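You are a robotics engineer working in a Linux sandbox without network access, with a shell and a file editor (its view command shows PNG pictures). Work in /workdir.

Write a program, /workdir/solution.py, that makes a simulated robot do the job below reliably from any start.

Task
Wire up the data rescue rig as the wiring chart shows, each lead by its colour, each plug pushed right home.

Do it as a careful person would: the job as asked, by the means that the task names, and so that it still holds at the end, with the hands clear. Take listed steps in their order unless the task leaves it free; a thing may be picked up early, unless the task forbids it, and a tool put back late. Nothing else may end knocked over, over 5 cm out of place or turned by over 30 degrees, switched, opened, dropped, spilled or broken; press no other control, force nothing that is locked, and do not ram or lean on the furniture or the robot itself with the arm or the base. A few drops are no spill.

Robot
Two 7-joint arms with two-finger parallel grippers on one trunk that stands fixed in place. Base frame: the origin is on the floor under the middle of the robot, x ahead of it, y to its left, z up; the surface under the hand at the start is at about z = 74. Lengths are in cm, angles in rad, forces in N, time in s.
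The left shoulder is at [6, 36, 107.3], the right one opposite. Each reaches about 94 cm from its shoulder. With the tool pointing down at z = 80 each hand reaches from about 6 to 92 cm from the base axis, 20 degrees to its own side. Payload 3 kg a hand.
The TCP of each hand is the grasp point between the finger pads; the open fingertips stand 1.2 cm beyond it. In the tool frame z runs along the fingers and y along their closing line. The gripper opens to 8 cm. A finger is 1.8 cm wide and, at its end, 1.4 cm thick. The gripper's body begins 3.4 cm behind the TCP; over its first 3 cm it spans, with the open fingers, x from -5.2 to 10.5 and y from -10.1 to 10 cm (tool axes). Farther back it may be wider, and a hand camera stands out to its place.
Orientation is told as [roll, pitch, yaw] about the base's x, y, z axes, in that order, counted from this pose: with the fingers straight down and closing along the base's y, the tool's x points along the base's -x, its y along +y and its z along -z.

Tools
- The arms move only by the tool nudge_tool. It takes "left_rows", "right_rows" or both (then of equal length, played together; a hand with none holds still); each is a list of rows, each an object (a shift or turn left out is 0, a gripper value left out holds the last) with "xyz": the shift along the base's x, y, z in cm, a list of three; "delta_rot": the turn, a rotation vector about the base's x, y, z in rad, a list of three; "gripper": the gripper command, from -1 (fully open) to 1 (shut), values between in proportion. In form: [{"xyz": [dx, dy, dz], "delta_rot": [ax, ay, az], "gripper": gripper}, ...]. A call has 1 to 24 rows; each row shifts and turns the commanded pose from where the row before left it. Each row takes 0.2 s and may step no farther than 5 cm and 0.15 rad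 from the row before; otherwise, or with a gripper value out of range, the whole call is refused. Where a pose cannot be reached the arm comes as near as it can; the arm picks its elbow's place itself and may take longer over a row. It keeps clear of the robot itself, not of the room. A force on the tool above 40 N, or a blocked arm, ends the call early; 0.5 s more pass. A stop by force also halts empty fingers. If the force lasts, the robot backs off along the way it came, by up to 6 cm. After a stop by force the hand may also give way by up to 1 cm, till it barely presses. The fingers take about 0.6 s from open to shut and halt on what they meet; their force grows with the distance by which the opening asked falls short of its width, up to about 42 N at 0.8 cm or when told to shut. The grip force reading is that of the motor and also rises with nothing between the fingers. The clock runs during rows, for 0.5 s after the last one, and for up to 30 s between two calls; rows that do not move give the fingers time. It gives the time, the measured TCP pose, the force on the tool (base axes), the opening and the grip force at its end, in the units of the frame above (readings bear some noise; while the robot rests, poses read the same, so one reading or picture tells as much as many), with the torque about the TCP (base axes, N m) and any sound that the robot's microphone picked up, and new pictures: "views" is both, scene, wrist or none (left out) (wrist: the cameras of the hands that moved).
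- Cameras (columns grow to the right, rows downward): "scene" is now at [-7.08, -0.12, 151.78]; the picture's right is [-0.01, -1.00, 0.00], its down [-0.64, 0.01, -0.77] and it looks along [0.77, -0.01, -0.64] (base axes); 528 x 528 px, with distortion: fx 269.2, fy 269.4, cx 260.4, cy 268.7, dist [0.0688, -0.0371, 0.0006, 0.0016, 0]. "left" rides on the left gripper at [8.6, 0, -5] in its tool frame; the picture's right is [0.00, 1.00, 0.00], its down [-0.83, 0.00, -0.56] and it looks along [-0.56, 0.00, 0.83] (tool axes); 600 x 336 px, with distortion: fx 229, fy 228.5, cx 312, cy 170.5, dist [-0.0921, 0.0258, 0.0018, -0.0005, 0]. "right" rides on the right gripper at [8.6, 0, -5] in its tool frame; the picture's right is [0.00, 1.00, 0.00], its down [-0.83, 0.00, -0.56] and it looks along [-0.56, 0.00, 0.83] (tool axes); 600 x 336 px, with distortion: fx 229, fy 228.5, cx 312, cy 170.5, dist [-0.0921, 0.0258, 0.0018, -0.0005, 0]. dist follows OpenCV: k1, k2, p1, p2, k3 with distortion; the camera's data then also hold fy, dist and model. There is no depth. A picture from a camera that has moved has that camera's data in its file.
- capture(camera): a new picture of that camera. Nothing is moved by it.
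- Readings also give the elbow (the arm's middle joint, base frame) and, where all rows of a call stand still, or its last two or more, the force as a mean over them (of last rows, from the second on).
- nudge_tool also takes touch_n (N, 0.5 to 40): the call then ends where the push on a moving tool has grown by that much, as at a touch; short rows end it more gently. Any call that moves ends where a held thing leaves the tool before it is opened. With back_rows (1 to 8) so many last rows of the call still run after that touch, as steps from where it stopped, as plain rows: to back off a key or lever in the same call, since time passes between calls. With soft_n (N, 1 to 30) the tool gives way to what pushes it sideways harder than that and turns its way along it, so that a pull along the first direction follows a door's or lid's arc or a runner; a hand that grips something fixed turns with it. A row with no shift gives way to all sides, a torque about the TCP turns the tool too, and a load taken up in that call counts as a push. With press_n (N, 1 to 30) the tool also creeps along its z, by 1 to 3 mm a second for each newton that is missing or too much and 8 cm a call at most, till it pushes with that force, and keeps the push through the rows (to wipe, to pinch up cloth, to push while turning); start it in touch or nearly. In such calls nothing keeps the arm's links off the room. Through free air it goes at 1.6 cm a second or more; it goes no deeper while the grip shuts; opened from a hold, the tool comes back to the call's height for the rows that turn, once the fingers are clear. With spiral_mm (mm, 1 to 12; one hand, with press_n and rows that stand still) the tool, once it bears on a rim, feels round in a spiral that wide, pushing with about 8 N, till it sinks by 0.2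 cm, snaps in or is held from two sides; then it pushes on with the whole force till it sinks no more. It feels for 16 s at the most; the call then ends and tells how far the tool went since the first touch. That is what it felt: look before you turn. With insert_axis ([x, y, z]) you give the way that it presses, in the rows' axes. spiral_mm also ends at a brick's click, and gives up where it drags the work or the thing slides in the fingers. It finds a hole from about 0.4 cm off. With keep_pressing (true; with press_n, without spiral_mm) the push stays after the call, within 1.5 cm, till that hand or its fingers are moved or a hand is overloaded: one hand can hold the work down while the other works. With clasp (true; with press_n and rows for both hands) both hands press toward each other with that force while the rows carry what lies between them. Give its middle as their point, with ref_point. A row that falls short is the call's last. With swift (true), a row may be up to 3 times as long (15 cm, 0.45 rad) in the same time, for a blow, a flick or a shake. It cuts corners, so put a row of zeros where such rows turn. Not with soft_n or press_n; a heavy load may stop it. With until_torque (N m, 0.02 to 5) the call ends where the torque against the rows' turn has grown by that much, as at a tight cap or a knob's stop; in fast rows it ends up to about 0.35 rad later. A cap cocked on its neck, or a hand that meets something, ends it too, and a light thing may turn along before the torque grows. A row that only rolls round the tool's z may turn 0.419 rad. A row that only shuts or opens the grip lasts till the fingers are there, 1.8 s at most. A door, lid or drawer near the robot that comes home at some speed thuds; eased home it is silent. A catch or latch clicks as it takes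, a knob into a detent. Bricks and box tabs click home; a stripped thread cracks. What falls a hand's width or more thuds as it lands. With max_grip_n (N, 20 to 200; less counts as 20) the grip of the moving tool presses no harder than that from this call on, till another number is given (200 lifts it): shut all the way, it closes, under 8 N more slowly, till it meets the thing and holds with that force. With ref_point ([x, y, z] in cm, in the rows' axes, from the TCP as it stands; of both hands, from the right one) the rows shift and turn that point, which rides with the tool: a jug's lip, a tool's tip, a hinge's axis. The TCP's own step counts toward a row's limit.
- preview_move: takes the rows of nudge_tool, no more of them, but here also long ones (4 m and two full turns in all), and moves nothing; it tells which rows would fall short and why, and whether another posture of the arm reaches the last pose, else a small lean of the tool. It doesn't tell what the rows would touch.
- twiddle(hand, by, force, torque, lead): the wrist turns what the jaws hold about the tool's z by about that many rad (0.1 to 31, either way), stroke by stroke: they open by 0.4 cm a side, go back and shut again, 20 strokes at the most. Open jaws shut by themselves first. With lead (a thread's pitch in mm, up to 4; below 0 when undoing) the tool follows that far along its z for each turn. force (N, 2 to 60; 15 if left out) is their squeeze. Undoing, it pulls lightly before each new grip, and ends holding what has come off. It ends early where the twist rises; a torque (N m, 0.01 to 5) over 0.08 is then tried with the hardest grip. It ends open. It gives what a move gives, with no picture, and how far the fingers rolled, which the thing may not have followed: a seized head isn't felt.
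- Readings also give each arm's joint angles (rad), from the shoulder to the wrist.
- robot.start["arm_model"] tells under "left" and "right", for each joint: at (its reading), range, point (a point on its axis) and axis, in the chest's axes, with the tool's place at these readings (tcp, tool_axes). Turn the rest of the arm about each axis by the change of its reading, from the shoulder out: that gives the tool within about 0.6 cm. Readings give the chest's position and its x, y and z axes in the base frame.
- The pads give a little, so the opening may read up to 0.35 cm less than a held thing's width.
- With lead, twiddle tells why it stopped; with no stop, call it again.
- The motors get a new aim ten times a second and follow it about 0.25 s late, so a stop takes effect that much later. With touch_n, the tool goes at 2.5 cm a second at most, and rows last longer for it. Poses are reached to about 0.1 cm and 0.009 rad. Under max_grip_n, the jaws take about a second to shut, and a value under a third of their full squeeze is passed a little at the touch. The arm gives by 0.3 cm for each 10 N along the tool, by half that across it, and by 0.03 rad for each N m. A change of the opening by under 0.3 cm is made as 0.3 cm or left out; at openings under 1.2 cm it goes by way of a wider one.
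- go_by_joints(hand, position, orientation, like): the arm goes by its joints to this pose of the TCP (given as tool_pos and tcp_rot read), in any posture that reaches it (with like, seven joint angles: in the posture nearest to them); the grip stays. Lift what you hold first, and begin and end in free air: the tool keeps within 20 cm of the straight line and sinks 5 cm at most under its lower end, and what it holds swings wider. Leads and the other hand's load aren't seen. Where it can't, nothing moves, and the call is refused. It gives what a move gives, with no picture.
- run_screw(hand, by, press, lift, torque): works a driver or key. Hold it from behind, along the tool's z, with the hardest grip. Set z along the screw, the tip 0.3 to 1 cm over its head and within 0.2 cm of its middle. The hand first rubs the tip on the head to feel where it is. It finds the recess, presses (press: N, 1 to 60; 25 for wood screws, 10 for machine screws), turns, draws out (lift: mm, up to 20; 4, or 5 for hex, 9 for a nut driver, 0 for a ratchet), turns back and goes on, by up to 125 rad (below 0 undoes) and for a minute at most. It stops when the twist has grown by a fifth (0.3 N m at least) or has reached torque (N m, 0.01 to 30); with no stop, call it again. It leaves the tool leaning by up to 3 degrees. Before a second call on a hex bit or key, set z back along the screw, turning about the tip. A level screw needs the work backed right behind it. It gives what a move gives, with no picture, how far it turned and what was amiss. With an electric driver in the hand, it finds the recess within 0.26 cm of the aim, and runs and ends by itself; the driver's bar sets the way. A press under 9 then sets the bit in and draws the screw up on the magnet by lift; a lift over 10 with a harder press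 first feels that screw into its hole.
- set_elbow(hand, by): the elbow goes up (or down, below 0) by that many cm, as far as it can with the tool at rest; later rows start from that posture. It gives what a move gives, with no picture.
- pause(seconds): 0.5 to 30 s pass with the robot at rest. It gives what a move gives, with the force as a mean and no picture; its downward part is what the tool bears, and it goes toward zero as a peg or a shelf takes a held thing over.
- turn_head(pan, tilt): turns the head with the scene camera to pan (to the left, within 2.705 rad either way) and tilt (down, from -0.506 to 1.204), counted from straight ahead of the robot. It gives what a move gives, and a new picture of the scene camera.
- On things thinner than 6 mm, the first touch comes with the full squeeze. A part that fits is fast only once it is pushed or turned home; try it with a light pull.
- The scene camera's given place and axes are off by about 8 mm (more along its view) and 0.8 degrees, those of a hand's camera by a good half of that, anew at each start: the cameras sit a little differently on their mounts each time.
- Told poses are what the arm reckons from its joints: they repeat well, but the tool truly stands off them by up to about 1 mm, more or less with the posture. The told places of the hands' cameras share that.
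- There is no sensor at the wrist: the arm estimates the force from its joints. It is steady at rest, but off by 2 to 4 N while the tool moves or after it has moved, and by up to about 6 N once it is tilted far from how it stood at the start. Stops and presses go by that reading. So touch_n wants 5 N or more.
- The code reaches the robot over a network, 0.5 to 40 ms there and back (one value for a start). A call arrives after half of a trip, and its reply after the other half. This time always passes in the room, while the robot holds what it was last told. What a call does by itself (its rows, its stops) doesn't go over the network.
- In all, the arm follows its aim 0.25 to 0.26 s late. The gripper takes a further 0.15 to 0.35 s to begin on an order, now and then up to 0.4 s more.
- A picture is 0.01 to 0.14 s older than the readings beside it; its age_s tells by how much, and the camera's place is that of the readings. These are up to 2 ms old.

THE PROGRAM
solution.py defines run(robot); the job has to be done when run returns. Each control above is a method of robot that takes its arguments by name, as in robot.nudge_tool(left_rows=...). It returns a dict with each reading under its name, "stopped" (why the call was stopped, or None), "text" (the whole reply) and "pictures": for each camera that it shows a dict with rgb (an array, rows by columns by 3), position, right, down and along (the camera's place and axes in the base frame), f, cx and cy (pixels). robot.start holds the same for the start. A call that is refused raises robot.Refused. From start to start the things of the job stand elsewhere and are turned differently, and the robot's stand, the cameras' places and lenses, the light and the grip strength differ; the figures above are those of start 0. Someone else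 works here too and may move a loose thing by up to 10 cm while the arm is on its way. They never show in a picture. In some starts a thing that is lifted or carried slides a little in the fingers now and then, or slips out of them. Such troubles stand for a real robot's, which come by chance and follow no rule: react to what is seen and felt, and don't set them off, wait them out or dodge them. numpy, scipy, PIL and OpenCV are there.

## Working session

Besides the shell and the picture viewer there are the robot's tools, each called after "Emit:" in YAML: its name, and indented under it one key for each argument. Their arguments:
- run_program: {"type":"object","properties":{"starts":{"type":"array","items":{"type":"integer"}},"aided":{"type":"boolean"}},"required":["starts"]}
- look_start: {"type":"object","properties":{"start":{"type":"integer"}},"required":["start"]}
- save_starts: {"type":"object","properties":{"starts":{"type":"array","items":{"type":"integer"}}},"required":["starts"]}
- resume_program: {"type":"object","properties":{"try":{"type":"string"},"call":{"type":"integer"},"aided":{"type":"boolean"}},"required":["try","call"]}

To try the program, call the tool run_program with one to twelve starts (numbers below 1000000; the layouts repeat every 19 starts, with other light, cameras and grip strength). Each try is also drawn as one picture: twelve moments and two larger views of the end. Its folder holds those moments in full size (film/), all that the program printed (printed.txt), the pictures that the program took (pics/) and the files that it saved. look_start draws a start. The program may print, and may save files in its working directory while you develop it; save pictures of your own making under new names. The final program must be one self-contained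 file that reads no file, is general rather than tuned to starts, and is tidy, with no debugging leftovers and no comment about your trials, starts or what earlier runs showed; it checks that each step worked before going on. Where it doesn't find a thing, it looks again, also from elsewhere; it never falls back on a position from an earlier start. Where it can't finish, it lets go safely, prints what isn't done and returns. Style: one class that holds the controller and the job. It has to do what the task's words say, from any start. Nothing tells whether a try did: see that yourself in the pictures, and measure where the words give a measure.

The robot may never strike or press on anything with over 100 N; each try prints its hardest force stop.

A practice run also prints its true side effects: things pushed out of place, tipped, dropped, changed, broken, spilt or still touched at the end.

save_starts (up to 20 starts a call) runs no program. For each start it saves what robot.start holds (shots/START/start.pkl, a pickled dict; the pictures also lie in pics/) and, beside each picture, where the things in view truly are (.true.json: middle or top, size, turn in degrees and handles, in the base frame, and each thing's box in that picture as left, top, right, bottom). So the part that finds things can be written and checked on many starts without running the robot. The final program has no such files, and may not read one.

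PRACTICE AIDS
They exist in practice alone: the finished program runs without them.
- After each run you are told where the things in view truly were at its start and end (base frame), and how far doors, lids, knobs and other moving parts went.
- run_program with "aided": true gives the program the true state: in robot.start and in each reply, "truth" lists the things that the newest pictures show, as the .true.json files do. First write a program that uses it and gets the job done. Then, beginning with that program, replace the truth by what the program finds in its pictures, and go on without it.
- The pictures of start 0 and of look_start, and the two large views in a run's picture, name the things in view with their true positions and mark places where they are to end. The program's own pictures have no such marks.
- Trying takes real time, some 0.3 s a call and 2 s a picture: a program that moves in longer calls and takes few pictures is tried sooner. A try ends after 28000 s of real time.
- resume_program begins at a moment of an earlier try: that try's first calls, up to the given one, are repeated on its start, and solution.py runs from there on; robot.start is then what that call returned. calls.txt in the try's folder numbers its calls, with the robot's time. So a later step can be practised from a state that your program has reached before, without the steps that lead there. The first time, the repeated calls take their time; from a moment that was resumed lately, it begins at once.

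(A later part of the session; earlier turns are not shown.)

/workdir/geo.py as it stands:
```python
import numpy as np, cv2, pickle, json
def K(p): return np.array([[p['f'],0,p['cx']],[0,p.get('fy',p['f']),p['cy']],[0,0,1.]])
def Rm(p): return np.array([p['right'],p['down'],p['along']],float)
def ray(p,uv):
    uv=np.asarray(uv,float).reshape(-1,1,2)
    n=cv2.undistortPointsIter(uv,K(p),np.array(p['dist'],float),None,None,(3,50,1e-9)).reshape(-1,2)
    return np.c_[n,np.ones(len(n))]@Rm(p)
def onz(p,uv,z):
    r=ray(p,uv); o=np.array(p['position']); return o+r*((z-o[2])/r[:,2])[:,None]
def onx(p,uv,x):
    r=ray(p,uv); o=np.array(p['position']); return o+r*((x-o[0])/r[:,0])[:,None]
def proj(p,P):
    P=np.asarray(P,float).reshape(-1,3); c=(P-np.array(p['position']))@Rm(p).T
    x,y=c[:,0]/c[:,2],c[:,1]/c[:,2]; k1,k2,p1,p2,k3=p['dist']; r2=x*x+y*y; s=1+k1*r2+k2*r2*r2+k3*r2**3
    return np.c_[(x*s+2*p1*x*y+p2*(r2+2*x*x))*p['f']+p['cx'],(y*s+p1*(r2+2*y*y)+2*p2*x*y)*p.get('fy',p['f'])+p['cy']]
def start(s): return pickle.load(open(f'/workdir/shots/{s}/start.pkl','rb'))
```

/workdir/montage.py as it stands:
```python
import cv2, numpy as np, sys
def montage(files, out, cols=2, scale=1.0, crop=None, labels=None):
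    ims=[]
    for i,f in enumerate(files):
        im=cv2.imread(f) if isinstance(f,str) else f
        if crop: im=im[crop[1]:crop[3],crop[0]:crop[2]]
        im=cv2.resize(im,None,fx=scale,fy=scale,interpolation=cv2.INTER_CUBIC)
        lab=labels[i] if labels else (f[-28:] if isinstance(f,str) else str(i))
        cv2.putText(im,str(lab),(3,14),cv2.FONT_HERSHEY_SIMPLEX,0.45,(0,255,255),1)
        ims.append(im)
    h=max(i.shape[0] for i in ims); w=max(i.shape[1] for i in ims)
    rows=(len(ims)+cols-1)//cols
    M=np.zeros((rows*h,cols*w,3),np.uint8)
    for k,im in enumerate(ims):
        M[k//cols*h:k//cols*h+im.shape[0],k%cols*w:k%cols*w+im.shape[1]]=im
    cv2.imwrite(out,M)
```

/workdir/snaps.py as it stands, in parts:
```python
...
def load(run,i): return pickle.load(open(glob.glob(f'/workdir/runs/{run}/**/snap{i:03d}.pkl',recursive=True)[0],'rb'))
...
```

View /workdir/v/b.png

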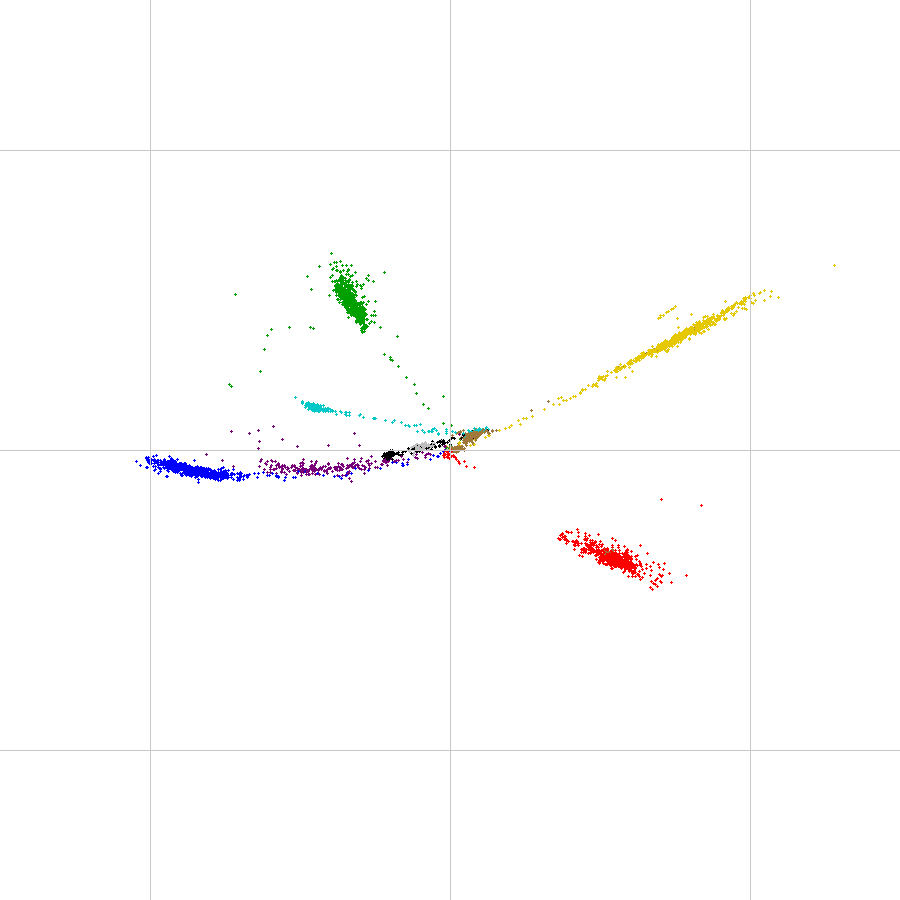

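```bash
mkdir -p /workdir/src; cd /workdir/src; cat > a_head.py <<'E'
"""Wires up the data rescue rig as its wiring chart shows.

Lengths are in cm, forces in N. Planning is done in the rig's frame: x toward
the devices, whose front faces are at x = 0, y to the left of the rig's middle,
z up from the bench. A pose is (x, y, z, roll, pitch, yaw). A hand's own frame
has x ahead (away from its camera), y along the closing line and z up.
"""
from types import SimpleNamespace as Record

import cv2
import numpy as np
from scipy.optimize import least_squares
from scipy.sparse.csgraph import dijkstra
from scipy.spatial.transform import Rotation

BENCH_Z = 74.0
BENCH_EDGE = -22.7
SOCKET_Z = 3.2
BODY, RELIEF, CORD = 2.8, 0.9, 0.4
KINDS = {
    'barrel': Record(width=1.2, height=1.2, tip=0.9, hole=(0.64, 0.64)),
    'usb': Record(width=1.7, height=1.0, tip=0.9, hole=(1.38, 0.6)),
    'lan': Record(width=1.5, height=1.3, tip=1.3, hole=(1.32, 0.92)),
}
SOCKETS = {
    'supply 12 V': (30.3, 'barrel'), 'supply 19 V': (22.7, 'barrel'),
    'dock 12 V': (12.7, 'barrel'), 'dock DATA': (6.3, 'usb'),
    'cloner 19 V': (-2.8, 'barrel'), 'cloner SOURCE': (-7.6, 'usb'),
    'cloner TARGET': (-12.4, 'usb'), 'cloner LAN': (-17.2, 'lan'),
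    'store LAN': (-26.05, 'lan'), 'store COPY': (-31.25, 'usb'),
}
WIRING = {
    'red': ('supply 12 V', 'dock 12 V'),
    'yellow': ('supply 19 V', 'cloner 19 V'),
    'blue': ('dock DATA', 'cloner SOURCE'),
    'green': ('cloner LAN', 'store LAN'),
}
# Log chroma of each lead, counted from that of the mat.
CHROMA = {'red': (0.55, -0.37), 'yellow': (0.76, 0.37), 'blue': (-0.85, -0.07), 'green': (-0.33, 0.49)}
# Devices: y from, y to, height, colour.
DEVICES = [(19.0, 33.8, 7.0, (95, 102, 115)), (3.0, 15.8, 6.2, (38, 36, 36)),
           (-19.8, -0.2, 6.2, (185, 180, 165)), (-33.8, -23.0, 7.8, (30, 55, 115))]
DEVICE_DEPTH = 9.0
MAT_RGB = (120, 100, 85)
# Other things to keep off (disk, tool stand, its tools, battery tray): x from, x to, y from, y to, height.
OBSTACLES = [(3.5, 7.0, 4.5, 14.5, 11.2), (-19.0, 6.0, 45.5, 64.0, 2.5),
             (-17.0, 4.0, 47.5, 64.0, 13.0), (-16.0, 8.0, -70.0, -48.0, 3.0)]
# The hand without its fingers: x from, x to, half width, height of the underside over the TCP.
HAND = [(-1.6, 1.6, 10.1, 3.4), (-2.3, 2.3, 10.3, 4.6), (-3.2, 3.2, 10.3, 7.0), (2.8, 5.2, 1.9, 4.3),
        (-9.4, -3.0, 3.0, 4.5), (-11.3, -9.4, 3.0, 6.0), (-5.5, 5.5, 5.5, 9.0)]
PAD_HALF, PAD_THICK, PAD_BELOW = 0.9, 1.4, 1.2
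SIDE = {'left': 1, 'right': -1}
SHOULDER = (6.0, 36.0)
READY_JOINTS = [0.0, 0.0, 0.0, 2.25, 0.0, 0.9, 0.0]
TRAVEL_Z = 16.0
MAP_X, MAP_Y, MAP_CELL = (-26.0, 10.0), (-47.0, 45.0), 0.1


class RigWirer:
    """Finds the rig and the leads with the hand cameras and plugs them in one by one."""

    def __init__(self, robot):
        self.robot = robot
        self.state = robot.start
        self.rig = np.zeros(3)
        self.aim = {hand: self.reading(hand) for hand in SIDE}
        self.mount = {hand: np.zeros(6) for hand in SIDE}
        self.mat = {}
        self.views = []
        self.labels = None
        self.plugs = []
        self.seated = set()
        self.setbacks = []

E
cat > b_motion.py <<'E'
    # ---------------------------------------------------------------- frames and motion

    @staticmethod
    def pose(x, y, z, yaw=0.0, tilt=0.0, roll=0.0):
        """A pose from angles in degrees; with a tilt the fingers point forward."""
        return np.array([x, y, z, *np.radians([roll, -tilt, yaw])])

    @staticmethod
    def axes(pose):
        return Rotation.from_euler('xyz', pose[3:]).as_matrix()

    @staticmethod
    def heading(yaw):
        return np.array([np.cos(yaw), np.sin(yaw)])

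    @staticmethod
    def wrapped(angle):
        return (angle + np.pi) % (2 * np.pi) - np.pi

    @staticmethod
    def placement(rig):
        """Origin and axes of the rig's frame in the base frame."""
        return np.array([rig[0], rig[1], BENCH_Z]), Rotation.from_euler('z', rig[2]).as_matrix()

    def to_base(self, pose):
        origin, axes = self.placement(self.rig)
        return np.r_[origin + axes @ pose[:3], pose[3:5], pose[5] + self.rig[2]]

    def to_rig(self, pose):
        origin, axes = self.placement(self.rig)
        return np.r_[(pose[:3] - origin) @ axes, pose[3:5], pose[5] - self.rig[2]]

    def reading(self, hand, near_yaw=0.0):
        pose = np.r_[self.state[hand + '_tool_pos'], self.state[hand + '_tcp_rot']]
        pose[5] = near_yaw + self.wrapped(pose[5] - near_yaw)
        return pose

    def where(self, hand):
        return self.to_rig(self.reading(hand, self.aim[hand][5]))

    def aimed(self, hand, x=0.0, y=0.0, z=0.0):
        """The commanded pose in the rig's frame, shifted."""
        return self.to_rig(self.aim[hand]) + [x, y, z, 0, 0, 0]

    def force(self, hand):
        return np.array(self.state[hand + '_wrist_force']) @ self.placement(self.rig)[1]

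    def width(self, hand):
        return self.state[hand + '_grip_width']

    def rows(self, hand, poses, step, turn=0.135):
        """Rows that lead from the commanded pose through the given ones."""
        track = [self.aim[hand]]
        for pose in poses:
            start, end = track[-1], self.to_base(pose)
            shift = end - start
            count = int(np.ceil(max(np.linalg.norm(shift[:3]) / step, np.linalg.norm(shift[3:]) / turn, 1)))
            track += [start + shift * k / count for k in range(1, count + 1)]
        turns = Rotation.from_euler('xyz', np.array(track)[:, 3:])
        turns = (turns[1:] * turns[:-1].inv()).as_rotvec()
        return [{'xyz': (b[:3] - a[:3]).tolist(), 'delta_rot': w.tolist()}
                for a, b, w in zip(track, track[1:], turns)]

    def move(self, paths, step=4.5, opening=None, settle=0, slack=1.0, **options):
        """Moves each named hand through its poses; raises RuntimeError unless all arrive."""
        rows = {hand: self.rows(hand, poses, step) for hand, poses in paths.items()}
        count = max(map(len, rows.values())) + settle
        for hand, poses in paths.items():
            rows[hand] += [{} for _ in range(count - len(rows[hand]))]
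            self.aim[hand] = self.to_base(poses[-1])
            if opening is not None:
                rows[hand][0]['gripper'] = 1 - opening / 4
        trouble = None
        for first in range(0, count, 24):
            self.state = self.robot.nudge_tool(
                **{hand + '_rows': rows[hand][first:first + 24] for hand in rows}, **options)
            trouble = self.state['stopped']
            if trouble:
                break
        for hand in paths:
            now = self.reading(hand, self.aim[hand][5])
            error = now - self.aim[hand]
            if np.linalg.norm(error[:3]) > slack or np.linalg.norm(error[3:]) > 0.08:
                trouble = trouble or f'the {hand} hand fell short'
        if trouble:
            for hand in paths:
                self.aim[hand] = self.reading(hand, self.aim[hand][5])
            raise RuntimeError(trouble)

    def grip(self, hand, opening, **options):
        self.state = self.robot.nudge_tool(**{hand + '_rows': [{'gripper': 1 - opening / 4}]}, **options)
        if self.state['stopped']:
            self.aim[hand] = self.reading(hand, self.aim[hand][5])

    def can_follow(self, hand, poses):
        reply = self.robot.preview_move(**{hand + '_rows': self.rows(hand, poses, 200.0, 1.2)})
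        return 'every row is in reach' in reply['text']

    def rise(self, hand):
        """Goes straight up until the hand is over everything on the bench."""
        lack = TRAVEL_Z - 2.0 - self.aimed(hand)[2]
        if lack > 0:
            self.move({hand: [self.aimed(hand, z=min(lack, 4.0)), self.aimed(hand, z=lack + 2.0)]}, step=3.0, slack=3.0)

    def rest_pose(self, hand):
        return self.pose(-19.0, 42.0 * SIDE[hand], 28.0)

    def straighten(self, hand):
        """Takes the arm to its rest pose in the ready posture."""
        self.rise(hand)
        self.move({hand: [self.aimed(hand, z=max(26.0 - self.aimed(hand)[2], 0.0))]}, slack=8.0)
        goal = self.to_base(self.rest_pose(hand))
        self.state = self.robot.go_by_joints(hand=hand, position=goal[:3].tolist(),
                                             orientation=goal[3:].tolist(), like=READY_JOINTS)
        self.aim[hand] = self.reading(hand)

E
cat > c_vision.py <<'E'
    # ---------------------------------------------------------------- cameras

    def look(self, hand):
        picture = self.robot.capture(camera=hand)['pictures'][hand]
        return self.place(Record(hand=hand, picture=picture, rgb=picture['rgb'], shares=None), self.rig, self.mount[hand])

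    def place(self, view, rig, mount):
        """Sets the view's camera in the rig's frame, corrected for how it sits on its mount."""
        origin, axes = self.placement(rig)
        told = np.array([view.picture[name] for name in ('right', 'down', 'along')], float)
        view.origin = (view.picture['position'] + mount[:3] @ told - origin) @ axes
        view.axes = Rotation.from_rotvec(mount[3:]).as_matrix().T @ told @ axes
        return view

    @staticmethod
    def project(view, points):
        """Pixels of points; those far outside the field of view land far outside the picture."""
        local = (np.asarray(points, float) - view.origin) @ view.axes.T
        depth = np.maximum(local[..., 2], 0.01)
        x, y = np.clip(local[..., 0] / depth, -3, 3), np.clip(local[..., 1] / depth, -3, 3)
        lens = view.picture
        k1, k2, p1, p2, k3 = lens['dist']
        r2 = x * x + y * y
        scale = 1 + r2 * (k1 + r2 * (k2 + r2 * k3))
        return np.stack([(x * scale + 2 * p1 * x * y + p2 * (r2 + 2 * x * x)) * lens['f'] + lens['cx'],
                         (y * scale + 2 * p2 * x * y + p1 * (r2 + 2 * y * y)) * lens['fy'] + lens['cy']], -1)

    @staticmethod
    def inside(view, pixels, border=0):
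        size = np.array(view.rgb.shape[1::-1]) - 1
        return np.all((pixels >= border) & (pixels <= size - border), -1)

    def sample(self, view, image, points, method=cv2.INTER_LINEAR):
        pixels = self.project(view, points).astype(np.float32)
        return cv2.remap(image, pixels[..., 0], pixels[..., 1], method)

    @staticmethod
    def chroma(rgb):
        red, green, blue = np.moveaxis(np.log(cv2.GaussianBlur(rgb.astype(np.float32), (0, 0), 0.6) + 12), -1, 0)
        return np.stack([(red - blue) / 2 ** 0.5, (2 * green - red - blue) / 6 ** 0.5], -1)

    def shares(self, view):
        """For each lead, how much of its colour each pixel shows."""
        if view.shares is None:
            chroma = self.chroma(view.rgb) - self.mat[view.hand]
            view.shares = {}
            for colour, (a, b) in CHROMA.items():
                size = np.hypot(a, b)
                along = np.maximum(chroma @ [a, b] / size, 0)
                across = chroma @ [-b, a] / size / (0.06 + 0.18 * along)
                view.shares[colour] = (along / size * np.exp(-np.minimum(across ** 4, 50))).astype(np.float32)
        return view.shares

    # ---------------------------------------------------------------- the rig

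    def find_rig(self, views):
        """Rough place of the rig: where the devices' colours match the pictures best."""
        points, colours = [], []
        for low, high, top, rgb in DEVICES:
            for y in np.arange(low + 0.6, high, 1.5):
                points += [(0, y, 0.7), (0, y, top / 2), (0, y, top - 0.7), (0.8, y, top), (7.5, y, top),
                           (-0.8, y, 0), (-2, y, 0)]
                colours += [np.multiply(rgb, 0.8)] * 3 + [np.multiply(rgb, 1.1)] * 2 + [MAT_RGB] * 2
        x, y, z = np.transpose(points)
        expected = np.log(np.array(colours) + 10)
        views = [self.place(view, np.zeros(3), np.zeros(6)) for view in views]
        images = [np.log(cv2.GaussianBlur(view.rgb, (0, 0), 1.5).astype(np.float32) + 10) for view in views]

        def best_of(*ranges):
            rigs = np.stack(np.meshgrid(*ranges), -1).reshape(-1, 3)
            cos, sin = np.cos(rigs[:, 2:]), np.sin(rigs[:, 2:])
            world = np.stack([rigs[:, :1] + cos * x - sin * y, rigs[:, 1:2] + sin * x + cos * y, z + 0 * cos], -1)
            score = 0
            for view, image in zip(views, images):
                seen = self.inside(view, self.project(view, world))[..., None]
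                error = self.sample(view, image, world) - expected
                error -= (error * seen).sum(1, keepdims=True) / (seen.sum(1, keepdims=True) + 1e-9)
                light = error.mean(2, keepdims=True)
                match = np.exp(-light ** 2 / 0.12 - ((error - light) ** 2).sum(2, keepdims=True) / 0.03)
                score = score + (seen * (match - 0.2)).sum((1, 2))
            return rigs[score.argmax()]

        rig = best_of(np.arange(54, 80, 1.5), np.arange(-24, 24, 2.0), np.radians(np.arange(-12, 13, 3)))
        for step in (0.5, 0.2):
            rig = best_of(*[value + np.arange(-4, 5) * step * unit for value, unit in zip(rig, (1, 1, 0.02))])
        return rig

    def find_socket(self, view, name, radius):
        """The middle of a socket on its face, found as a hole with a rim; None if it is not seen well."""
        y, kind = SOCKETS[name]
        guess = np.array([0.0, y, SOCKET_Z])
        if not self.inside(view, self.project(view, guess), 15):
            return None
        cell, (wide, high), reach = 0.02, KINDS[kind].hole, int(radius / 0.02)
        columns, lines = int((wide / 2 + 0.35) / cell), int((high / 2 + 0.35) / cell)
        u, v = np.meshgrid(np.arange(-columns, columns + 1) * cell, np.arange(-lines, lines + 1) * cell)
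        distance = np.hypot(u, v) - wide / 2 if kind == 'barrel' else np.maximum(abs(u) - wide / 2, abs(v) - high / 2)
        blur = 0.8 * (guess - view.origin) @ view.axes[2] / view.picture['f'] / cell
        shapes = [cv2.GaussianBlur(np.clip(0.5 - (distance - rim) / cell, 0, 1), (0, 0), blur) for rim in (0, 0.08)]
        basis = np.linalg.qr(np.stack([a.ravel() for a in [np.ones_like(u), u, v] + shapes], 1))[0]
        across, up = np.meshgrid(np.arange(-columns - reach, columns + reach + 1) * cell,
                                 np.arange(-lines - reach, lines + reach + 1) * cell)
        face = guess + np.stack([0 * up, across, up], -1)
        patch = self.sample(view, view.rgb.mean(2).astype(np.float32), face, cv2.INTER_CUBIC)
        patch -= patch.mean()
        parts = [cv2.matchTemplate(patch, b.reshape(u.shape).astype(np.float32), cv2.TM_CCORR) ** 2 for b in basis.T]
        energy = cv2.matchTemplate(patch ** 2, np.ones(u.shape, np.float32), cv2.TM_CCORR) - sum(parts[:3])
        score = (parts[3] + parts[4]) / (np.maximum(energy, 0) + 0.5 * u.size)
        line, column = np.unravel_index(score.argmax(), score.shape)
        if score.max() < 0.7 or not (0 < line < 2 * reach and 0 < column < 2 * reach):
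            return None
        return guess + np.array([0, column - reach, line - reach]) * cell

    def fit_rig(self, views):
        """Fits the rig's place and both camera mounts to the sockets seen; True if they agree."""
        values = np.r_[self.rig, np.zeros(12)]
        mounts = {'left': slice(3, 9), 'right': slice(9, 15)}

        def errors(values, sightings):
            for view in views:
                self.place(view, values[:3], values[mounts[view.hand]])
            misses = [self.project(view, (0, SOCKETS[name][0], SOCKET_Z)) - pixel for view, name, pixel in sightings]
            return np.concatenate(misses + [values[3:] / np.tile([1, 1, 1, 0.02, 0.02, 0.02], 2)])

        for radius in (1.5, 0.5, 0.3):
            errors(values, [])
            found = [(view, name, self.find_socket(view, name, radius)) for view in views for name in SOCKETS]
            sightings = [(view, name, self.project(view, point)) for view, name, point in found if point is not None]
            if len(sightings) < 12:
                return False
            fit = least_squares(errors, values, args=(sightings,), loss='cauchy', f_scale=radius * 2.5, x_scale='jac')
            values = fit.x
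        good = np.linalg.norm(fit.fun[:-12].reshape(-1, 2), axis=1) < 1.5
        if any(sum(ok and view.hand == hand for ok, (view, _, _) in zip(good, sightings)) < 9 for hand in SIDE):
            return False
        self.rig, self.mount = values[:3], {hand: values[mounts[hand]] for hand in SIDE}
        return True

    def calibrate(self):
        """Finds the rig, then measures it and the cameras from several sides."""
        stations = [((-9, 27, 11, -20, 8, 0), (-9, -9, 10, 0, 14, 0)),
                    ((-8, 24, 8, 0, 16, 0), (-9, -14, 9, 30, 10, 8)),
                    ((-9, 14, 9, 25, 10, -8), (-8, -24, 8, 0, 16, 0)),
                    ((-9, 6, 10, -15, 14, 0), (-9, -30, 11, -20, 8, -8))]
        self.move({hand: [self.aimed(hand, z=max(24.0 - self.aimed(hand)[2], 0.0))] for hand in SIDE}, opening=8.0)
        for attempt, (x, y, z) in enumerate([(50, 20, 28), (42, 28, 34), (56, 18, 26)]):
            self.move({hand: [self.to_rig(self.pose(x, y * side, BENCH_Z + z))] for hand, side in SIDE.items()}, settle=1)
            self.rig = self.find_rig([self.look(hand) for hand in SIDE])
            views = []
            for pair in stations:
                poses = [self.pose(*station) + [-attempt, 0, attempt, 0, 0, 0] for station in pair]
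                self.move({hand: [pose] for hand, pose in zip(SIDE, poses)}, settle=2)
                views += [self.look(hand) for hand in SIDE]
            self.move({hand: [self.aimed(hand, z=7.0)] for hand in SIDE})
            if self.fit_rig(views):
                return True
        return False

E
cat > d_leads.py <<'E'
    # ---------------------------------------------------------------- the leads

    def kind(self, colour):
        return KINDS[SOCKETS[WIRING[colour][0]][1]]

    def survey(self):
        """Looks down on the whole mat and finds the cords and the loose plugs."""
        self.views = []
        stations = [(30.0, -10.0), (10.0, -30.0)]
        if abs(self.aimed('left')[1]) < abs(self.aimed('right')[1]):
            stations.reverse()
        for pair in stations:
            self.move({hand: [self.pose(-7.5, y, TRAVEL_Z, tilt=-25)] for hand, y in zip(SIDE, pair)},
                      opening=8.0, settle=1)
            self.views += [self.look(hand) for hand in SIDE]
        self.chart_mat()

    def chart_mat(self):
        """Makes a map of the mat from the views: 0 where it is bare, else the number of the lead."""
        x, y = np.meshgrid(np.arange(*MAP_X, MAP_CELL), np.arange(*MAP_Y, MAP_CELL), indexing='ij')
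        cells = np.stack([x, y, np.full_like(x, CORD / 2)], -1)
        nearest = np.argmin([abs(y[0] - view.origin[1]) for view in self.views], 0)
        self.labels = np.zeros(x.shape, np.uint8)
        for index, view in enumerate(self.views):
            band = cells[:, nearest == index]
            if view.hand not in self.mat:
                self.mat[view.hand] = np.median(self.sample(view, self.chroma(view.rgb), band[80:220]), (0, 1))
            shares = np.stack(list(self.shares(view).values()), -1)
            for low, high, top, _ in DEVICES:
                corners = [(a, b, c) for a in (-0.1, DEVICE_DEPTH + 0.3) for c in (0, top + 0.3)
                           for b in np.linspace(low - 0.3, high + 0.3, 4)]
                cv2.fillConvexPoly(shares, cv2.convexHull(self.project(view, corners).round().astype(np.int32)), 0)
            shares = self.sample(view, shares, band)
            self.labels[:, nearest == index] = np.where(shares.max(2) > 0.42, shares.argmax(2) + 1, 0)
        self.labels[(x > 0) & (abs(y) < DEVICES[0][1])] = 0
        self.plugs = [plug for colour in WIRING for plug in self.find_plugs(colour)]

    def number(self, colour):
        return list(CHROMA).index(colour) + 1

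    def labels_at(self, points):
        cells = np.round((np.asarray(points) - [MAP_X[0], MAP_Y[0]]) / MAP_CELL).astype(int)
        cells = np.clip(cells, 0, np.array(self.labels.shape) - 1)
        return self.labels[cells[..., 0], cells[..., 1]]

    def patch(self, point, yaw, along, across, step=0.15):
        """Points that fill a rectangle laid out from a point, along a heading and across it."""
        a, b = np.meshgrid(*[np.linspace(low, high, int((high - low) / step) + 2) for low, high in (along, across)])
        return point + a.reshape(-1, 1) * self.heading(yaw) + b.reshape(-1, 1) * self.heading(yaw + np.pi / 2)

    def find_plugs(self, colour):
        """The loose plugs of a lead: thick ends on the map that a plug's outline fits."""
        kind, own = self.kind(colour), self.labels == self.number(colour)
        likeness = np.where(own, 1.0, 0.5 * (self.labels > 0)).astype(np.float32)
        likeness = cv2.copyMakeBorder(likeness, 50, 50, 50, 50, cv2.BORDER_CONSTANT)
        u, v = np.mgrid[-35:36, -35:36] * MAP_CELL
        yaws, kernels = np.radians(np.arange(-180, 180, 10)), []
        for yaw in yaws:
            along, across = u * np.cos(yaw) + v * np.sin(yaw), abs(v * np.cos(yaw) - u * np.sin(yaw))
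            gap = np.maximum(abs(along) - BODY / 2, across - kind.width / 2)
            tail = (abs(abs(along) - 2.3) < 0.6) & (across < 0.25)
            parts = [(gap < 0, 1.0), ((gap > 0.45) & (gap < 0.9) & (across > 0.6), -1.0),
                     (tail & (along < 0), 0.25), (tail & (along > 0), -0.25)]
            kernels.append(sum(weight * part / part.sum() for part, weight in parts).astype(np.float32))
        thickness, plugs = cv2.GaussianBlur(own.astype(np.float32), (0, 0), 4.5), []
        for _ in range(5):
            line, column = np.unravel_index(thickness.argmax(), thickness.shape)
            if thickness[line, column] < 0.52:
                break
            scores = np.array([cv2.matchTemplate(likeness[line:line + 101, column:column + 101], kernel, cv2.TM_CCORR)
                               for kernel in kernels])
            turn, down, right = np.unravel_index(scores.argmax(), scores.shape)
            line, column = line + down - 15, column + right - 15
            cv2.circle(thickness, (int(column), int(line)), 24, 0, -1)
            point = np.array([MAP_X[0] + line * MAP_CELL, MAP_Y[0] + column * MAP_CELL, CORD / 2])
            view = min(self.views, key=lambda view: abs(view.origin[1] - point[1]))
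            point += (view.origin - point) * (kind.height - CORD) / 2 / view.origin[2]
            if scores.max() > 0.7:
                pose, misfit = self.fit_plug(view, colour, np.r_[point, 0, 0, yaws[turn]], (1, 1, 0, 0, 0, 0.5))
                plugs.append(Record(colour=colour, pose=pose, misfit=misfit, score=scores.max()))
        plugs = sorted((plug for plug in plugs if plug.misfit < 0.3), key=lambda plug: -plug.score)
        return plugs[:len(set(WIRING[colour]) - self.seated)]

    def fit_plug(self, view, colour, guess, spread):
        """Fits a plug's outline to its colour in a view. spread tells how far each part of the pose
        may be off. Gives the pose and the share of the outline that does not fit."""
        kind, shares, spread = self.kind(colour), self.shares(view), np.array(spread, float)
        signs = np.stack(np.meshgrid(*[(-0.5, 0.5)] * 3), -1).reshape(-1, 3)
        body = signs * (BODY, kind.width, kind.height)
        relief = signs * (RELIEF, 0.6, 0.5) - ((BODY + RELIEF) / 2, 0, 0)
        cord = signs * (1.6, 1.1, 1.1) - (BODY / 2 + RELIEF + 0.7, 0, 0)
        scale = view.picture['f'] / max((guess[:3] - view.origin) @ view.axes[2], 1.0)
        others = np.max([share for name, share in shares.items() if name != colour], 0)
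        others = cv2.dilate(others, np.ones((3, 3), np.uint8))
        free = spread > 0

        def distance(corners, pose, pixels):
            outline = self.project(view, pose[:3] + corners @ self.axes(pose).T)
            outline = outline[cv2.convexHull(outline.astype(np.float32), returnPoints=False)[:, 0]]
            normals = (np.roll(outline, -1, 0) - outline) @ [[0, -1], [1, 0]]
            normals /= np.linalg.norm(normals, axis=1, keepdims=True) + 1e-9
            return (pixels @ normals.T - (outline * normals).sum(1)).max(1) / scale

        def errors(values, pixels, seen, soft):
            pose = guess.copy()
            pose[free] += values * spread[free]
            gap = np.minimum(distance(body, pose, pixels), distance(relief, pose, pixels))
            return np.r_[0.5 - 0.5 * np.tanh(gap / soft) - seen, 0.3 * values]

        stride, half = max(int(scale / 14), 1), int(4.2 * scale)
        box = np.stack(np.meshgrid(*[np.arange(-half, half + 1, stride)] * 2), -1).reshape(-1, 2)
        box += self.project(view, guess[:3]).round().astype(int)
        box = box[self.inside(view, box)]
        pose, values = guess.copy(), np.zeros(free.sum())
        for margin, soft in ((0.9, 0.2), (0.4, 0.03 + 0.8 / scale)):
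            gap = distance(body, pose, box)
            keep = (gap < margin) & (others[box[:, 1], box[:, 0]] < 0.4)
            keep &= (gap < 0) | (distance(cord, pose, box) > 0)
            pixels, core = box[keep], gap[keep] < 0
            if core.sum() < 20:
                return pose, 1.0
            share = shares[colour][pixels[:, 1], pixels[:, 0]]
            seen = np.clip(2 * share / max(np.percentile(share[core], 60), 0.6) - 0.5, 0, 1)
            fit = least_squares(errors, values, args=(pixels, seen, soft), diff_step=None, max_nfev=25)
            values = fit.x
            pose[free] = guess[free] + values * spread[free]
        return pose, np.abs(fit.fun[:len(seen)]).sum() / core.sum()

E
cat > dev1.py <<'E'

def run(robot):
    import time
    w=RigWirer(robot); t=time.time()
    def J(): print(w.state['time'],round(time.time()-t,1),w.state['left_joint angles'],w.state['right_joint angles'])
    J(); print(w.calibrate(),w.rig.round(3),{h:m.round(3).tolist() for h,m in w.mount.items()}); J()
    w.survey(); J()
    for p in w.plugs: print(p.colour,w.to_base(p.pose)[:2].round(2),np.degrees(w.to_base(p.pose)[5]).round(1),round(p.misfit,2),round(float(p.score),2))
    for h in SIDE: w.straighten(h); J()
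E
cat a_head.py b_motion.py c_vision.py d_leads.py dev1.py > ../solution.py; cd ..; python -c "
import solution as S, numpy as np
from geo import start
from types import SimpleNamespace as R
import time
for s in (0,9,13):
    d=start(s); w=S.RigWirer(R(start=d)); t=time.time()
    print(w.find_rig([R(hand=h,picture=d['pictures'][h],rgb=d['pictures'][h]['rgb'],shares=None) for h in S.SIDE]),time.time()-t)
"
```

```text
[ 6.38000000e+01  2.00000000e-01 -3.64012244e-03] 0.6071920394897461
[ 6.37000000e+01 -9.40000000e+00 -4.35987756e-03] 0.4624297618865967
[ 68.8 -10.    0. ] 0.5293779373168945
```

Emit:
run_program:
  starts: [0,9,13,16]
  aided: true

```text
start 0: the program ran to its end; ended at 25 s after 27 calls; force stops 0; side effects: none; picture: runs/008_start0/film.png
truly, at the start (base frame, cm): red lead middle [58.3, 14.7, 74.3]; red plug middle [57.6, 36.7, 74.6], turned 2.0 degrees; red plug middle [59.1, -7.3, 74.6], turned -178.0 degrees; yellow lead middle [47.4, 7.7, 74.3]; yellow plug middle [46.6, 33.2, 74.6], turned 2.0 degrees; yellow plug middle [48.3, -17.8, 74.6], turned -178.0 degrees; blue lead middle [53.2, -3.2, 74.2]; blue plug middle [53.5, 18.8, 74.5], turned -1.0 degrees; blue plug middle [53.0, -25.2, 74.5], turned 179.0 degrees; green lead middle [55.4, -16.5, 74.3]; green plug middle [55.1, 5.7, 74.6], turned 1.0 degrees; green plug middle [55.8, -38.7, 74.6], turned -179.0 degrees; cleaning pen middle [59.9, 49.7, 80.3], turned -90.0 degrees; screen cleaner middle [53.3, 49.7, 79.6], turned -90.0 degrees; swab tube middle [56.6, 56.3, 79.7], turned -90.0 degrees; soft brush middle [50.0, 56.3, 79.9], turned -90.0 degrees
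truly, at the end (base frame, cm): red lead middle [58.3, 14.7, 74.3]; red plug middle [57.6, 36.7, 74.6], turned 2.0 degrees; red plug middle [59.1, -7.3, 74.6], turned -178.0 degrees; yellow lead middle [47.4, 7.7, 74.3]; yellow plug middle [46.6, 33.2, 74.6], turned 2.0 degrees; yellow plug middle [48.3, -17.8, 74.6], turned -178.0 degrees; blue lead middle [53.2, -3.2, 74.2]; blue plug middle [53.5, 18.8, 74.5], turned -1.0 degrees; blue plug middle [53.0, -25.2, 74.5], turned 179.0 degrees; green lead middle [55.4, -16.5, 74.3]; green plug middle [55.1, 5.7, 74.6], turned 1.0 degrees; green plug middle [55.8, -38.7, 74.6], turned -179.0 degrees; screen cleaner middle [53.3, 49.7, 79.6], turned -90.0 degrees; soft brush middle [50.0, 56.3, 79.9], turned -90.0 degrees; cleaning pen middle [59.9, 49.7, 80.3], turned -90.0 degrees; swab tube middle [56.6, 56.3, 79.7], turned -90.0 degrees
0.0 0.0 [0.075, -0.044, 0.127, 2.297, 0.007, 0.89, 0.197] [0.236, -0.213, 0.112, 2.4, 0.03, 0.955, 0.326]
True [ 6.3565e+01  1.3000e-02 -1.0000e-03] {'left': [-0.226, -0.222, 0.289, -0.004, 0.007, 0.012], 'right': [0.005, 0.186, -0.447, 0.003, -0.004, 0.004]}
12.2 11.5 [0.654, 0.237, -0.101, 2.3, -0.143, 0.375, 0.429] [0.379, 0.065, -0.225, 2.447, -0.316, 0.6, 0.768]
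17.7 16.2 [0.265, 0.353, -0.169, 2.019, 0.103, 1.213, 0.035] [0.428, 0.478, -0.003, 1.817, 0.188, 1.25, 0.332]
red [59.16 -7.24] -88.1 0.13 1.25
red [57.62 36.57] 90.9 0.13 1.25
yellow [46.57 33.17] 92.6 0.11 1.25
yellow [ 48.31 -17.6 ] -88.0 0.13 1.25
blue [ 52.99 -25.1 ] -90.7 0.1 1.24
blue [53.52 18.75] 88.6 0.1 1.21
green [ 55.87 -38.37] -88.1 0.13 1.25
green [55.11  5.38] 90.9 0.11 1.2
21.7 17.6 [-0.145, -0.415, -0.009, 2.642, -0.005, 0.913, -0.15] [0.428, 0.478, -0.003, 1.815, 0.188, 1.25, 0.332]
25.0 19.2 [-0.145, -0.415, -0.009, 2.641, -0.007, 0.916, -0.15] [-0.148, -0.417, -0.005, 2.642, -0.005, 0.918, -0.152]

start 9: the program ran to its end; ended at 25 s after 27 calls; force stops 0; side effects: none; picture: runs/008_start9/film.png
truly, at the start (base frame, cm): red lead middle [50.9, 6.2, 74.5]; red plug middle [57.8, 27.1, 74.6], turned -15.0 degrees; red plug middle [46.3, -15.1, 74.6], turned 180.0 degrees; yellow lead middle [45.3, -1.9, 74.3]; yellow plug middle [46.5, 23.6, 74.6], turned -3.0 degrees; yellow plug middle [44.1, -27.4, 74.6], turned 177.0 degrees; blue lead middle [47.2, -14.4, 74.3]; blue plug middle [37.6, 2.7, 72.3], turned 66.0 degrees; blue plug middle [47.0, -35.5, 74.5], turned 167.0 degrees; green lead middle [58.8, -16.5, 74.3]; green plug middle [60.6, 5.7, 74.6], turned -5.0 degrees; green plug middle [57.0, -38.6, 74.6], turned 175.0 degrees; cleaning pen middle [59.9, 39.7, 80.3], turned -90.0 degrees; lithium cell middle [56.5, -64.7, 75.3], turned -90.0 degrees; screen cleaner middle [53.3, 39.7, 79.6], turned -90.0 degrees; lithium cell middle [61.7, -64.7, 75.3], turned 90.0 degrees
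truly, at the end (base frame, cm): red lead middle [50.9, 6.2, 74.5]; red plug middle [57.8, 27.1, 74.6], turned -15.0 degrees; red plug middle [46.3, -15.1, 74.6], turned 180.0 degrees; yellow lead middle [45.3, -1.9, 74.3]; yellow plug middle [46.5, 23.6, 74.6], turned -3.0 degrees; yellow plug middle [44.1, -27.4, 74.6], turned 177.0 degrees; blue lead middle [47.2, -14.4, 74.3]; blue plug middle [37.6, 2.7, 72.3], turned 66.0 degrees; blue plug middle [47.0, -35.5, 74.5], turned 167.0 degrees; green lead middle [58.8, -16.5, 74.3]; green plug middle [60.6, 5.7, 74.6], turned -5.0 degrees; green plug middle [57.0, -38.6, 74.6], turned 175.0 degrees; screen cleaner middle [53.3, 39.7, 79.6], turned -90.0 degrees; soft brush middle [50.0, 46.3, 79.9], turned -90.0 degrees; cleaning pen middle [59.9, 39.7, 80.3], turned -90.0 degrees; swab tube middle [56.6, 46.3, 79.7], turned -90.0 degrees
0.0 0.0 [0.206, 0.276, 0.07, 1.742, -0.023, 1.126, 0.284] [-0.077, -0.051, 0.01, 2.279, 0.0, 0.913, -0.066]
True [ 6.3491e+01 -9.8670e+00  3.0000e-03] {'left': [-0.233, 0.408, -0.093, 0.001, -0.008, -0.005], 'right': [0.497, 0.19, -1.008, -0.003, 0.001, 0.002]}
12.5 11.8 [0.728, 0.346, -0.044, 2.126, -0.199, 0.454, 0.597] [0.206, 0.028, -0.241, 2.501, -0.332, 0.548, 0.602]
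17.9 16.4 [0.311, 0.386, -0.045, 1.963, 0.14, 1.216, 0.195] [0.302, 0.389, -0.028, 1.955, 0.129, 1.22, 0.199]
red [57.64 27.1 ] 75.5 0.12 1.23
red [ 46.27 -15.  ] -90.0 0.12 1.2
yellow [46.35 23.57] 88.2 0.1 1.25
yellow [ 44.19 -27.24] -92.8 0.11 1.22
blue [ 46.97 -35.37] -103.2 0.09 1.2
blue [38.88  2.27] 138.1 0.28 1.07
green [60.48  5.52] 85.1 0.11 1.24
green [ 57.03 -38.24] -94.0 0.13 1.23
21.9 17.9 [0.056, -0.433, 0.044, 2.655, 0.024, 0.922, 0.084] [0.302, 0.389, -0.028, 1.957, 0.131, 1.22, 0.199]
24.8 19.2 [0.058, -0.431, 0.045, 2.653, 0.024, 0.922, 0.084] [-0.192, -0.335, -0.199, 2.562, -0.079, 0.908, -0.333]

start 13: the program ran to its end; ended at 27 s after 27 calls; force stops 0; side effects: none; picture: runs/008_start13/film.png
truly, at the start (base frame, cm): red lead middle [56.2, -1.8, 74.3]; red plug middle [61.2, 19.6, 74.6], turned -12.0 degrees; red plug middle [51.8, -23.4, 74.6], turned 168.0 degrees; yellow lead middle [65.3, 2.9, 74.3]; yellow plug middle [66.3, 28.4, 74.6], turned -2.0 degrees; yellow plug middle [64.5, -22.6, 74.6], turned 178.0 degrees; blue lead middle [55.8, -24.3, 74.2]; blue plug middle [57.5, -2.3, 74.5], turned -6.0 degrees; blue plug middle [54.6, -46.2, 74.5], turned 177.0 degrees; green lead middle [61.6, -13.3, 74.3]; green plug middle [61.0, 8.9, 74.6], turned 2.0 degrees; green plug middle [62.2, -35.5, 74.6], turned -178.0 degrees; cleaning pen middle [64.9, 39.7, 80.3], turned -90.0 degrees; screen cleaner middle [58.3, 39.7, 79.6], turned -90.0 degrees; lithium cell middle [61.5, -64.7, 75.3], turned -90.0 degrees; swab tube middle [61.6, 46.3, 79.7], turned -90.0 degrees
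truly, at the end (base frame, cm): red lead middle [56.2, -1.8, 74.3]; red plug middle [61.2, 19.6, 74.6], turned -12.0 degrees; red plug middle [51.8, -23.4, 74.6], turned 168.0 degrees; yellow lead middle [65.3, 2.9, 74.3]; yellow plug middle [66.3, 28.4, 74.6], turned -2.0 degrees; yellow plug middle [64.5, -22.6, 74.6], turned 178.0 degrees; blue lead middle [55.8, -24.3, 74.2]; blue plug middle [57.5, -2.3, 74.5], turned -6.0 degrees; blue plug middle [54.6, -46.2, 74.5], turned 177.0 degrees; green lead middle [61.6, -13.3, 74.3]; green plug middle [61.0, 8.9, 74.6], turned 2.0 degrees; green plug middle [62.2, -35.5, 74.6], turned -178.0 degrees; screen cleaner middle [58.3, 39.7, 79.6], turned -90.0 degrees; soft brush middle [55.0, 46.3, 79.9], turned -90.0 degrees; cleaning pen middle [64.9, 39.7, 80.3], turned -90.0 degrees; swab tube middle [61.6, 46.3, 79.7], turned -90.0 degrees
0.0 0.0 [0.342, 0.194, 0.098, 1.962, -0.023, 0.986, 0.45] [-0.162, -0.192, 0.002, 2.229, 0.0, 1.105, -0.161]
True [ 6.8504e+01 -9.9200e+00  2.0000e-03] {'left': [0.19, -0.166, 0.405, -0.002, 0.007, 0.002], 'right': [-0.032, -0.146, 0.111, -0.001, -0.005, -0.001]}
13.0 12.6 [0.686, 0.471, -0.045, 1.922, -0.136, 0.527, 0.494] [0.042, 0.173, -0.087, 2.304, -0.283, 0.597, 0.545]
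18.7 17.4 [0.29, 0.518, -0.045, 1.747, 0.131, 1.304, 0.18] [0.136, 0.525, 0.131, 1.742, 0.047, 1.3, 0.241]
red [61.1  19.58] 77.3 0.11 1.25
red [ 51.79 -23.21] -102.6 0.12 1.23
yellow [66.17 28.37] 87.9 0.11 1.25
yellow [ 64.54 -22.4 ] -91.7 0.13 1.25
blue [ 54.63 -46.06] -92.8 0.1 1.22
blue [57.32 -2.36] 83.6 0.09 1.21
green [60.92  8.72] 90.1 0.16 1.25
green [ 62.23 -35.02] -88.5 0.15 1.24
23.0 18.8 [0.073, -0.272, 0.016, 2.51, 0.007, 0.901, 0.082] [0.136, 0.525, 0.131, 1.742, 0.047, 1.302, 0.243]
26.9 20.3 [0.073, -0.271, 0.017, 2.508, 0.005, 0.902, 0.084] [-0.201, -0.188, -0.147, 2.421, -0.037, 0.908, -0.321]

start 16: the program ran to its end; ended at 26 s after 27 calls; force stops 0; side effects: none; picture: runs/008_start16/film.png
truly, at the start (base frame, cm): red lead middle [48.3, 25.8, 74.3]; red plug middle [45.8, 47.7, 74.6], turned 7.0 degrees; red plug middle [50.8, 4.0, 74.6], turned -172.0 degrees; yellow lead middle [51.9, 17.0, 74.3]; yellow plug middle [56.2, 42.1, 74.6], turned -10.0 degrees; yellow plug middle [47.6, -8.2, 74.6], turned 170.0 degrees; blue lead middle [60.0, 9.5, 74.2]; blue plug middle [60.1, 31.5, 74.5], turned 0.0 degrees; blue plug middle [60.0, -12.5, 74.5], turned 180.0 degrees; green lead middle [56.7, 0.5, 74.3]; green plug middle [62.2, 22.0, 74.7], turned -15.0 degrees; green plug middle [52.6, -21.3, 74.6], turned 170.0 degrees; wiring chart middle [88.8, 4.3, 87.3], turned -94.0 degrees; lithium cell middle [66.9, -44.7, 75.3], turned -90.0 degrees; lithium cell middle [61.7, -44.7, 75.3], turned 90.0 degrees
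truly, at the end (base frame, cm): red lead middle [48.3, 25.8, 74.3]; red plug middle [45.8, 47.7, 74.6], turned 7.0 degrees; red plug middle [50.8, 4.0, 74.6], turned -172.0 degrees; yellow lead middle [51.9, 17.0, 74.3]; yellow plug middle [56.2, 42.1, 74.6], turned -10.0 degrees; yellow plug middle [47.6, -8.2, 74.6], turned 170.0 degrees; blue lead middle [60.0, 9.5, 74.2]; blue plug middle [60.1, 31.5, 74.5], turned 0.0 degrees; blue plug middle [60.0, -12.5, 74.5], turned 180.0 degrees; green lead middle [56.7, 0.5, 74.3]; green plug middle [62.2, 22.0, 74.7], turned -15.0 degrees; green plug middle [52.6, -21.3, 74.6], turned 170.0 degrees; screen cleaner middle [53.3, 59.7, 79.6], turned -90.0 degrees; soft brush middle [50.0, 66.3, 79.9], turned -90.0 degrees; cleaning pen middle [59.9, 59.7, 80.3], turned -90.0 degrees; swab tube middle [56.6, 66.3, 79.7], turned -90.0 degrees
0.0 0.0 [0.129, -0.3, 0.115, 2.339, 0.038, 1.101, 0.223] [0.271, 0.314, 0.082, 1.635, -0.028, 1.192, 0.358]
True [6.3473e+01 1.0061e+01 1.0000e-03] {'left': [0.043, -0.0, -0.022, -0.002, -0.0, 0.006], 'right': [0.099, 0.251, -0.133, -0.001, -0.008, 0.001]}
13.4 11.8 [0.66, 0.126, -0.262, 2.477, -0.01, 0.304, 0.161] [0.468, 0.12, -0.113, 2.356, -0.295, 0.67, 0.941]
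18.8 16.4 [0.333, 0.37, -0.429, 2.032, 0.119, 1.211, -0.164] [0.48, 0.618, 0.096, 1.593, 0.183, 1.311, 0.487]
red [45.72 47.57] 97.6 0.12 1.23
red [50.82  4.11] -80.9 0.15 1.15
yellow [56.17 42.01] 79.9 0.11 1.25
yellow [47.65 -8.01] -99.3 0.14 1.25
blue [ 59.98 -12.34] -90.1 0.14 1.25
blue [60.07 31.3 ] 89.8 0.13 1.24
green [62.1  21.87] 73.0 0.11 1.24
green [ 52.54 -20.98] -99.4 0.12 1.24
22.7 17.6 [-0.197, -0.34, -0.195, 2.569, -0.082, 0.904, -0.332] [0.478, 0.618, 0.096, 1.593, 0.183, 1.311, 0.487]
26.4 19.2 [-0.195, -0.339, -0.197, 2.567, -0.082, 0.906, -0.332] [0.063, -0.429, 0.038, 2.653, 0.026, 0.918, 0.079]
```

```bash
cd /workdir; ls runs/008_start0/pics | head -40 | tr '\n' ' '; head -12 runs/008_start0/calls.txt | cut -c1-150; cat > rep.py <<'E'
import glob,json,cv2,numpy as np,os,sys,pickle
from types import SimpleNamespace as R
import solution as S
from geo import start
from montage import montage
np.set_printoptions(precision=3,suppress=True,linewidth=170)
def pic(f):
    p=json.load(open(f[:-4]+'.json')); p['rgb']=np.ascontiguousarray(cv2.imread(f)[:,:,::-1]); h='left' if 'left' in os.path.basename(f) else 'right'
    return R(hand=h,picture=p,rgb=p['rgb'],shares=None,file=f)
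def pics(run): return [f for f in sorted(glob.glob(f'runs/{run}/pics/*.png')) if 'scene' not in f and not os.path.basename(f).startswith('000_')]
def wirer(run):
    w=S.RigWirer(R(start=start(0))); F=pics(run)
    w.rig=w.find_rig([pic(f) for f in F[:2]]); V=[pic(f) for f in F[2:10]]; assert w.fit_rig(V)
    return w,F,V
def view(w,f):
    v=pic(f); return w.place(v,w.rig,w.mount[v.hand])
PAL=np.array([(70,70,70),(0,0,255),(0,220,255),(255,120,0),(0,200,0)],np.uint8)
def px(p): return (int((S.MAP_Y[1]-p[1])/S.MAP_CELL),int((S.MAP_X[1]-p[0])/S.MAP_CELL))
def drawmap(w):
    im=np.ascontiguousarray(PAL[w.labels][::-1,::-1])
    for lo,hi,_,_ in S.DEVICES: cv2.rectangle(im,px((0,lo)),px((9,hi)),(200,200,200))
    cv2.line(im,px((S.BENCH_EDGE,-50)),px((S.BENCH_EDGE,50)),(150,150,150))
    for p in w.plugs:
        cv2.arrowedLine(im,px(p.pose[:2]),px(p.pose[:2]+3*w.heading(p.pose[5])),(255,255,255),1)
    return im
def outline(w,v,colour,pose,half=4.0,size=300):
    k=w.kind(colour); sg=np.stack(np.meshgrid(*[(-0.5,0.5)]*3),-1).reshape(-1,3)
    c=w.project(v,pose[:3]); sc=v.picture['f']/((pose[:3]-v.origin)@v.axes[2]); z=size/(2*half*sc)
    M=np.array([[z,0,size/2-z*c[0]],[0,z,size/2-z*c[1]]]); im=cv2.warpAffine(np.ascontiguousarray(v.rgb[:,:,::-1]),M,(size,size),flags=cv2.INTER_CUBIC)
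    for B in (sg*(S.BODY,k.width,k.height),sg*(S.RELIEF,0.6,0.5)-((S.BODY+S.RELIEF)/2,0,0)):
        q=(w.project(v,pose[:3]+B@w.axes(pose).T)-c)*z+size/2
        cv2.polylines(im,[cv2.convexHull((q*16).astype(np.int32))],True,(255,255,255),1,cv2.LINE_AA,4)
    return im
E
cat > t5.py <<'E'
from rep import *
ims=[];o=[];res={}
for s in (0,9,13,16):
    w,F,V=wirer(f'008_start{s}')
    for v in V:
        w.place(v,w.rig,w.mount[v.hand])
        for n in S.SOCKETS:
            q=w.find_socket(v,n,0.4)
            if q is not None: res.setdefault(n,[]).append(q-(0,S.SOCKETS[n][0],3.2))
    w.views=[view(w,f) for f in F[10:14]]; w.chart_mat(); ims.append(drawmap(w))
    if s in(0,16):
      for p in w.plugs: o.append(outline(w,min(w.views,key=lambda v:abs(v.origin[1]-p.pose[1])),p.colour,p.pose,size=230))
for n,r in res.items(): r=np.array(r); print(n,len(r),np.median(r,0)[1:],r.std(0)[1:])
montage(ims,'v/a.png',2,1,None,[0,9,13,16]); montage(o,'v/b.png',8,1)
E
python t5.py
```

```text
000_left.json 000_left.png 000_right.json 000_right.png 000_scene.json 000_scene.png 003_left.json 003_left.png 004_right.json 004_right.png 007_left.json 007_left.png 008_right.json 008_right.png 010_left.json 010_left.png 011_right.json 011_right.png 013_left.json 013_left.png 014_right.json 014_right.png 017_left.json 017_left.png 018_right.json 018_right.png 021_left.json 021_left.png 022_right.json 022_right.png 025_left.json 025_left.png 026_right.json 026_right.png 1 1.3 s nudge_tool
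2 2.4 s nudge_tool
3 2.4 s capture
4 2.4 s capture
5 5.2 s nudge_tool
6 5.2 s capture
7 5.2 s capture
8 7.2 s nudge_tool
9 7.2 s capture
10 7.2 s capture
11 9.1 s nudge_tool
12 9.1 s capture
supply 12 V 11 [0. 0.] [0.027 0.014]
supply 19 V 20 [0. 0.] [0.046 0.019]
dock DATA 17 [0. 0.] [0.017 0.015]
cloner 19 V 24 [0. 0.] [0.024 0.015]
cloner SOURCE 18 [0. 0.] [0.024 0.022]
cloner TARGET 20 [0. 0.] [0.027 0.017]
cloner LAN 21 [0. 0.] [0.034 0.015]
dock 12 V 16 [0. 0.] [0.018 0.015]
store LAN 20 [-0.02  0.  ] [0.033 0.021]
store COPY 10 [-0.02  0.  ] [0.066 0.024]
```

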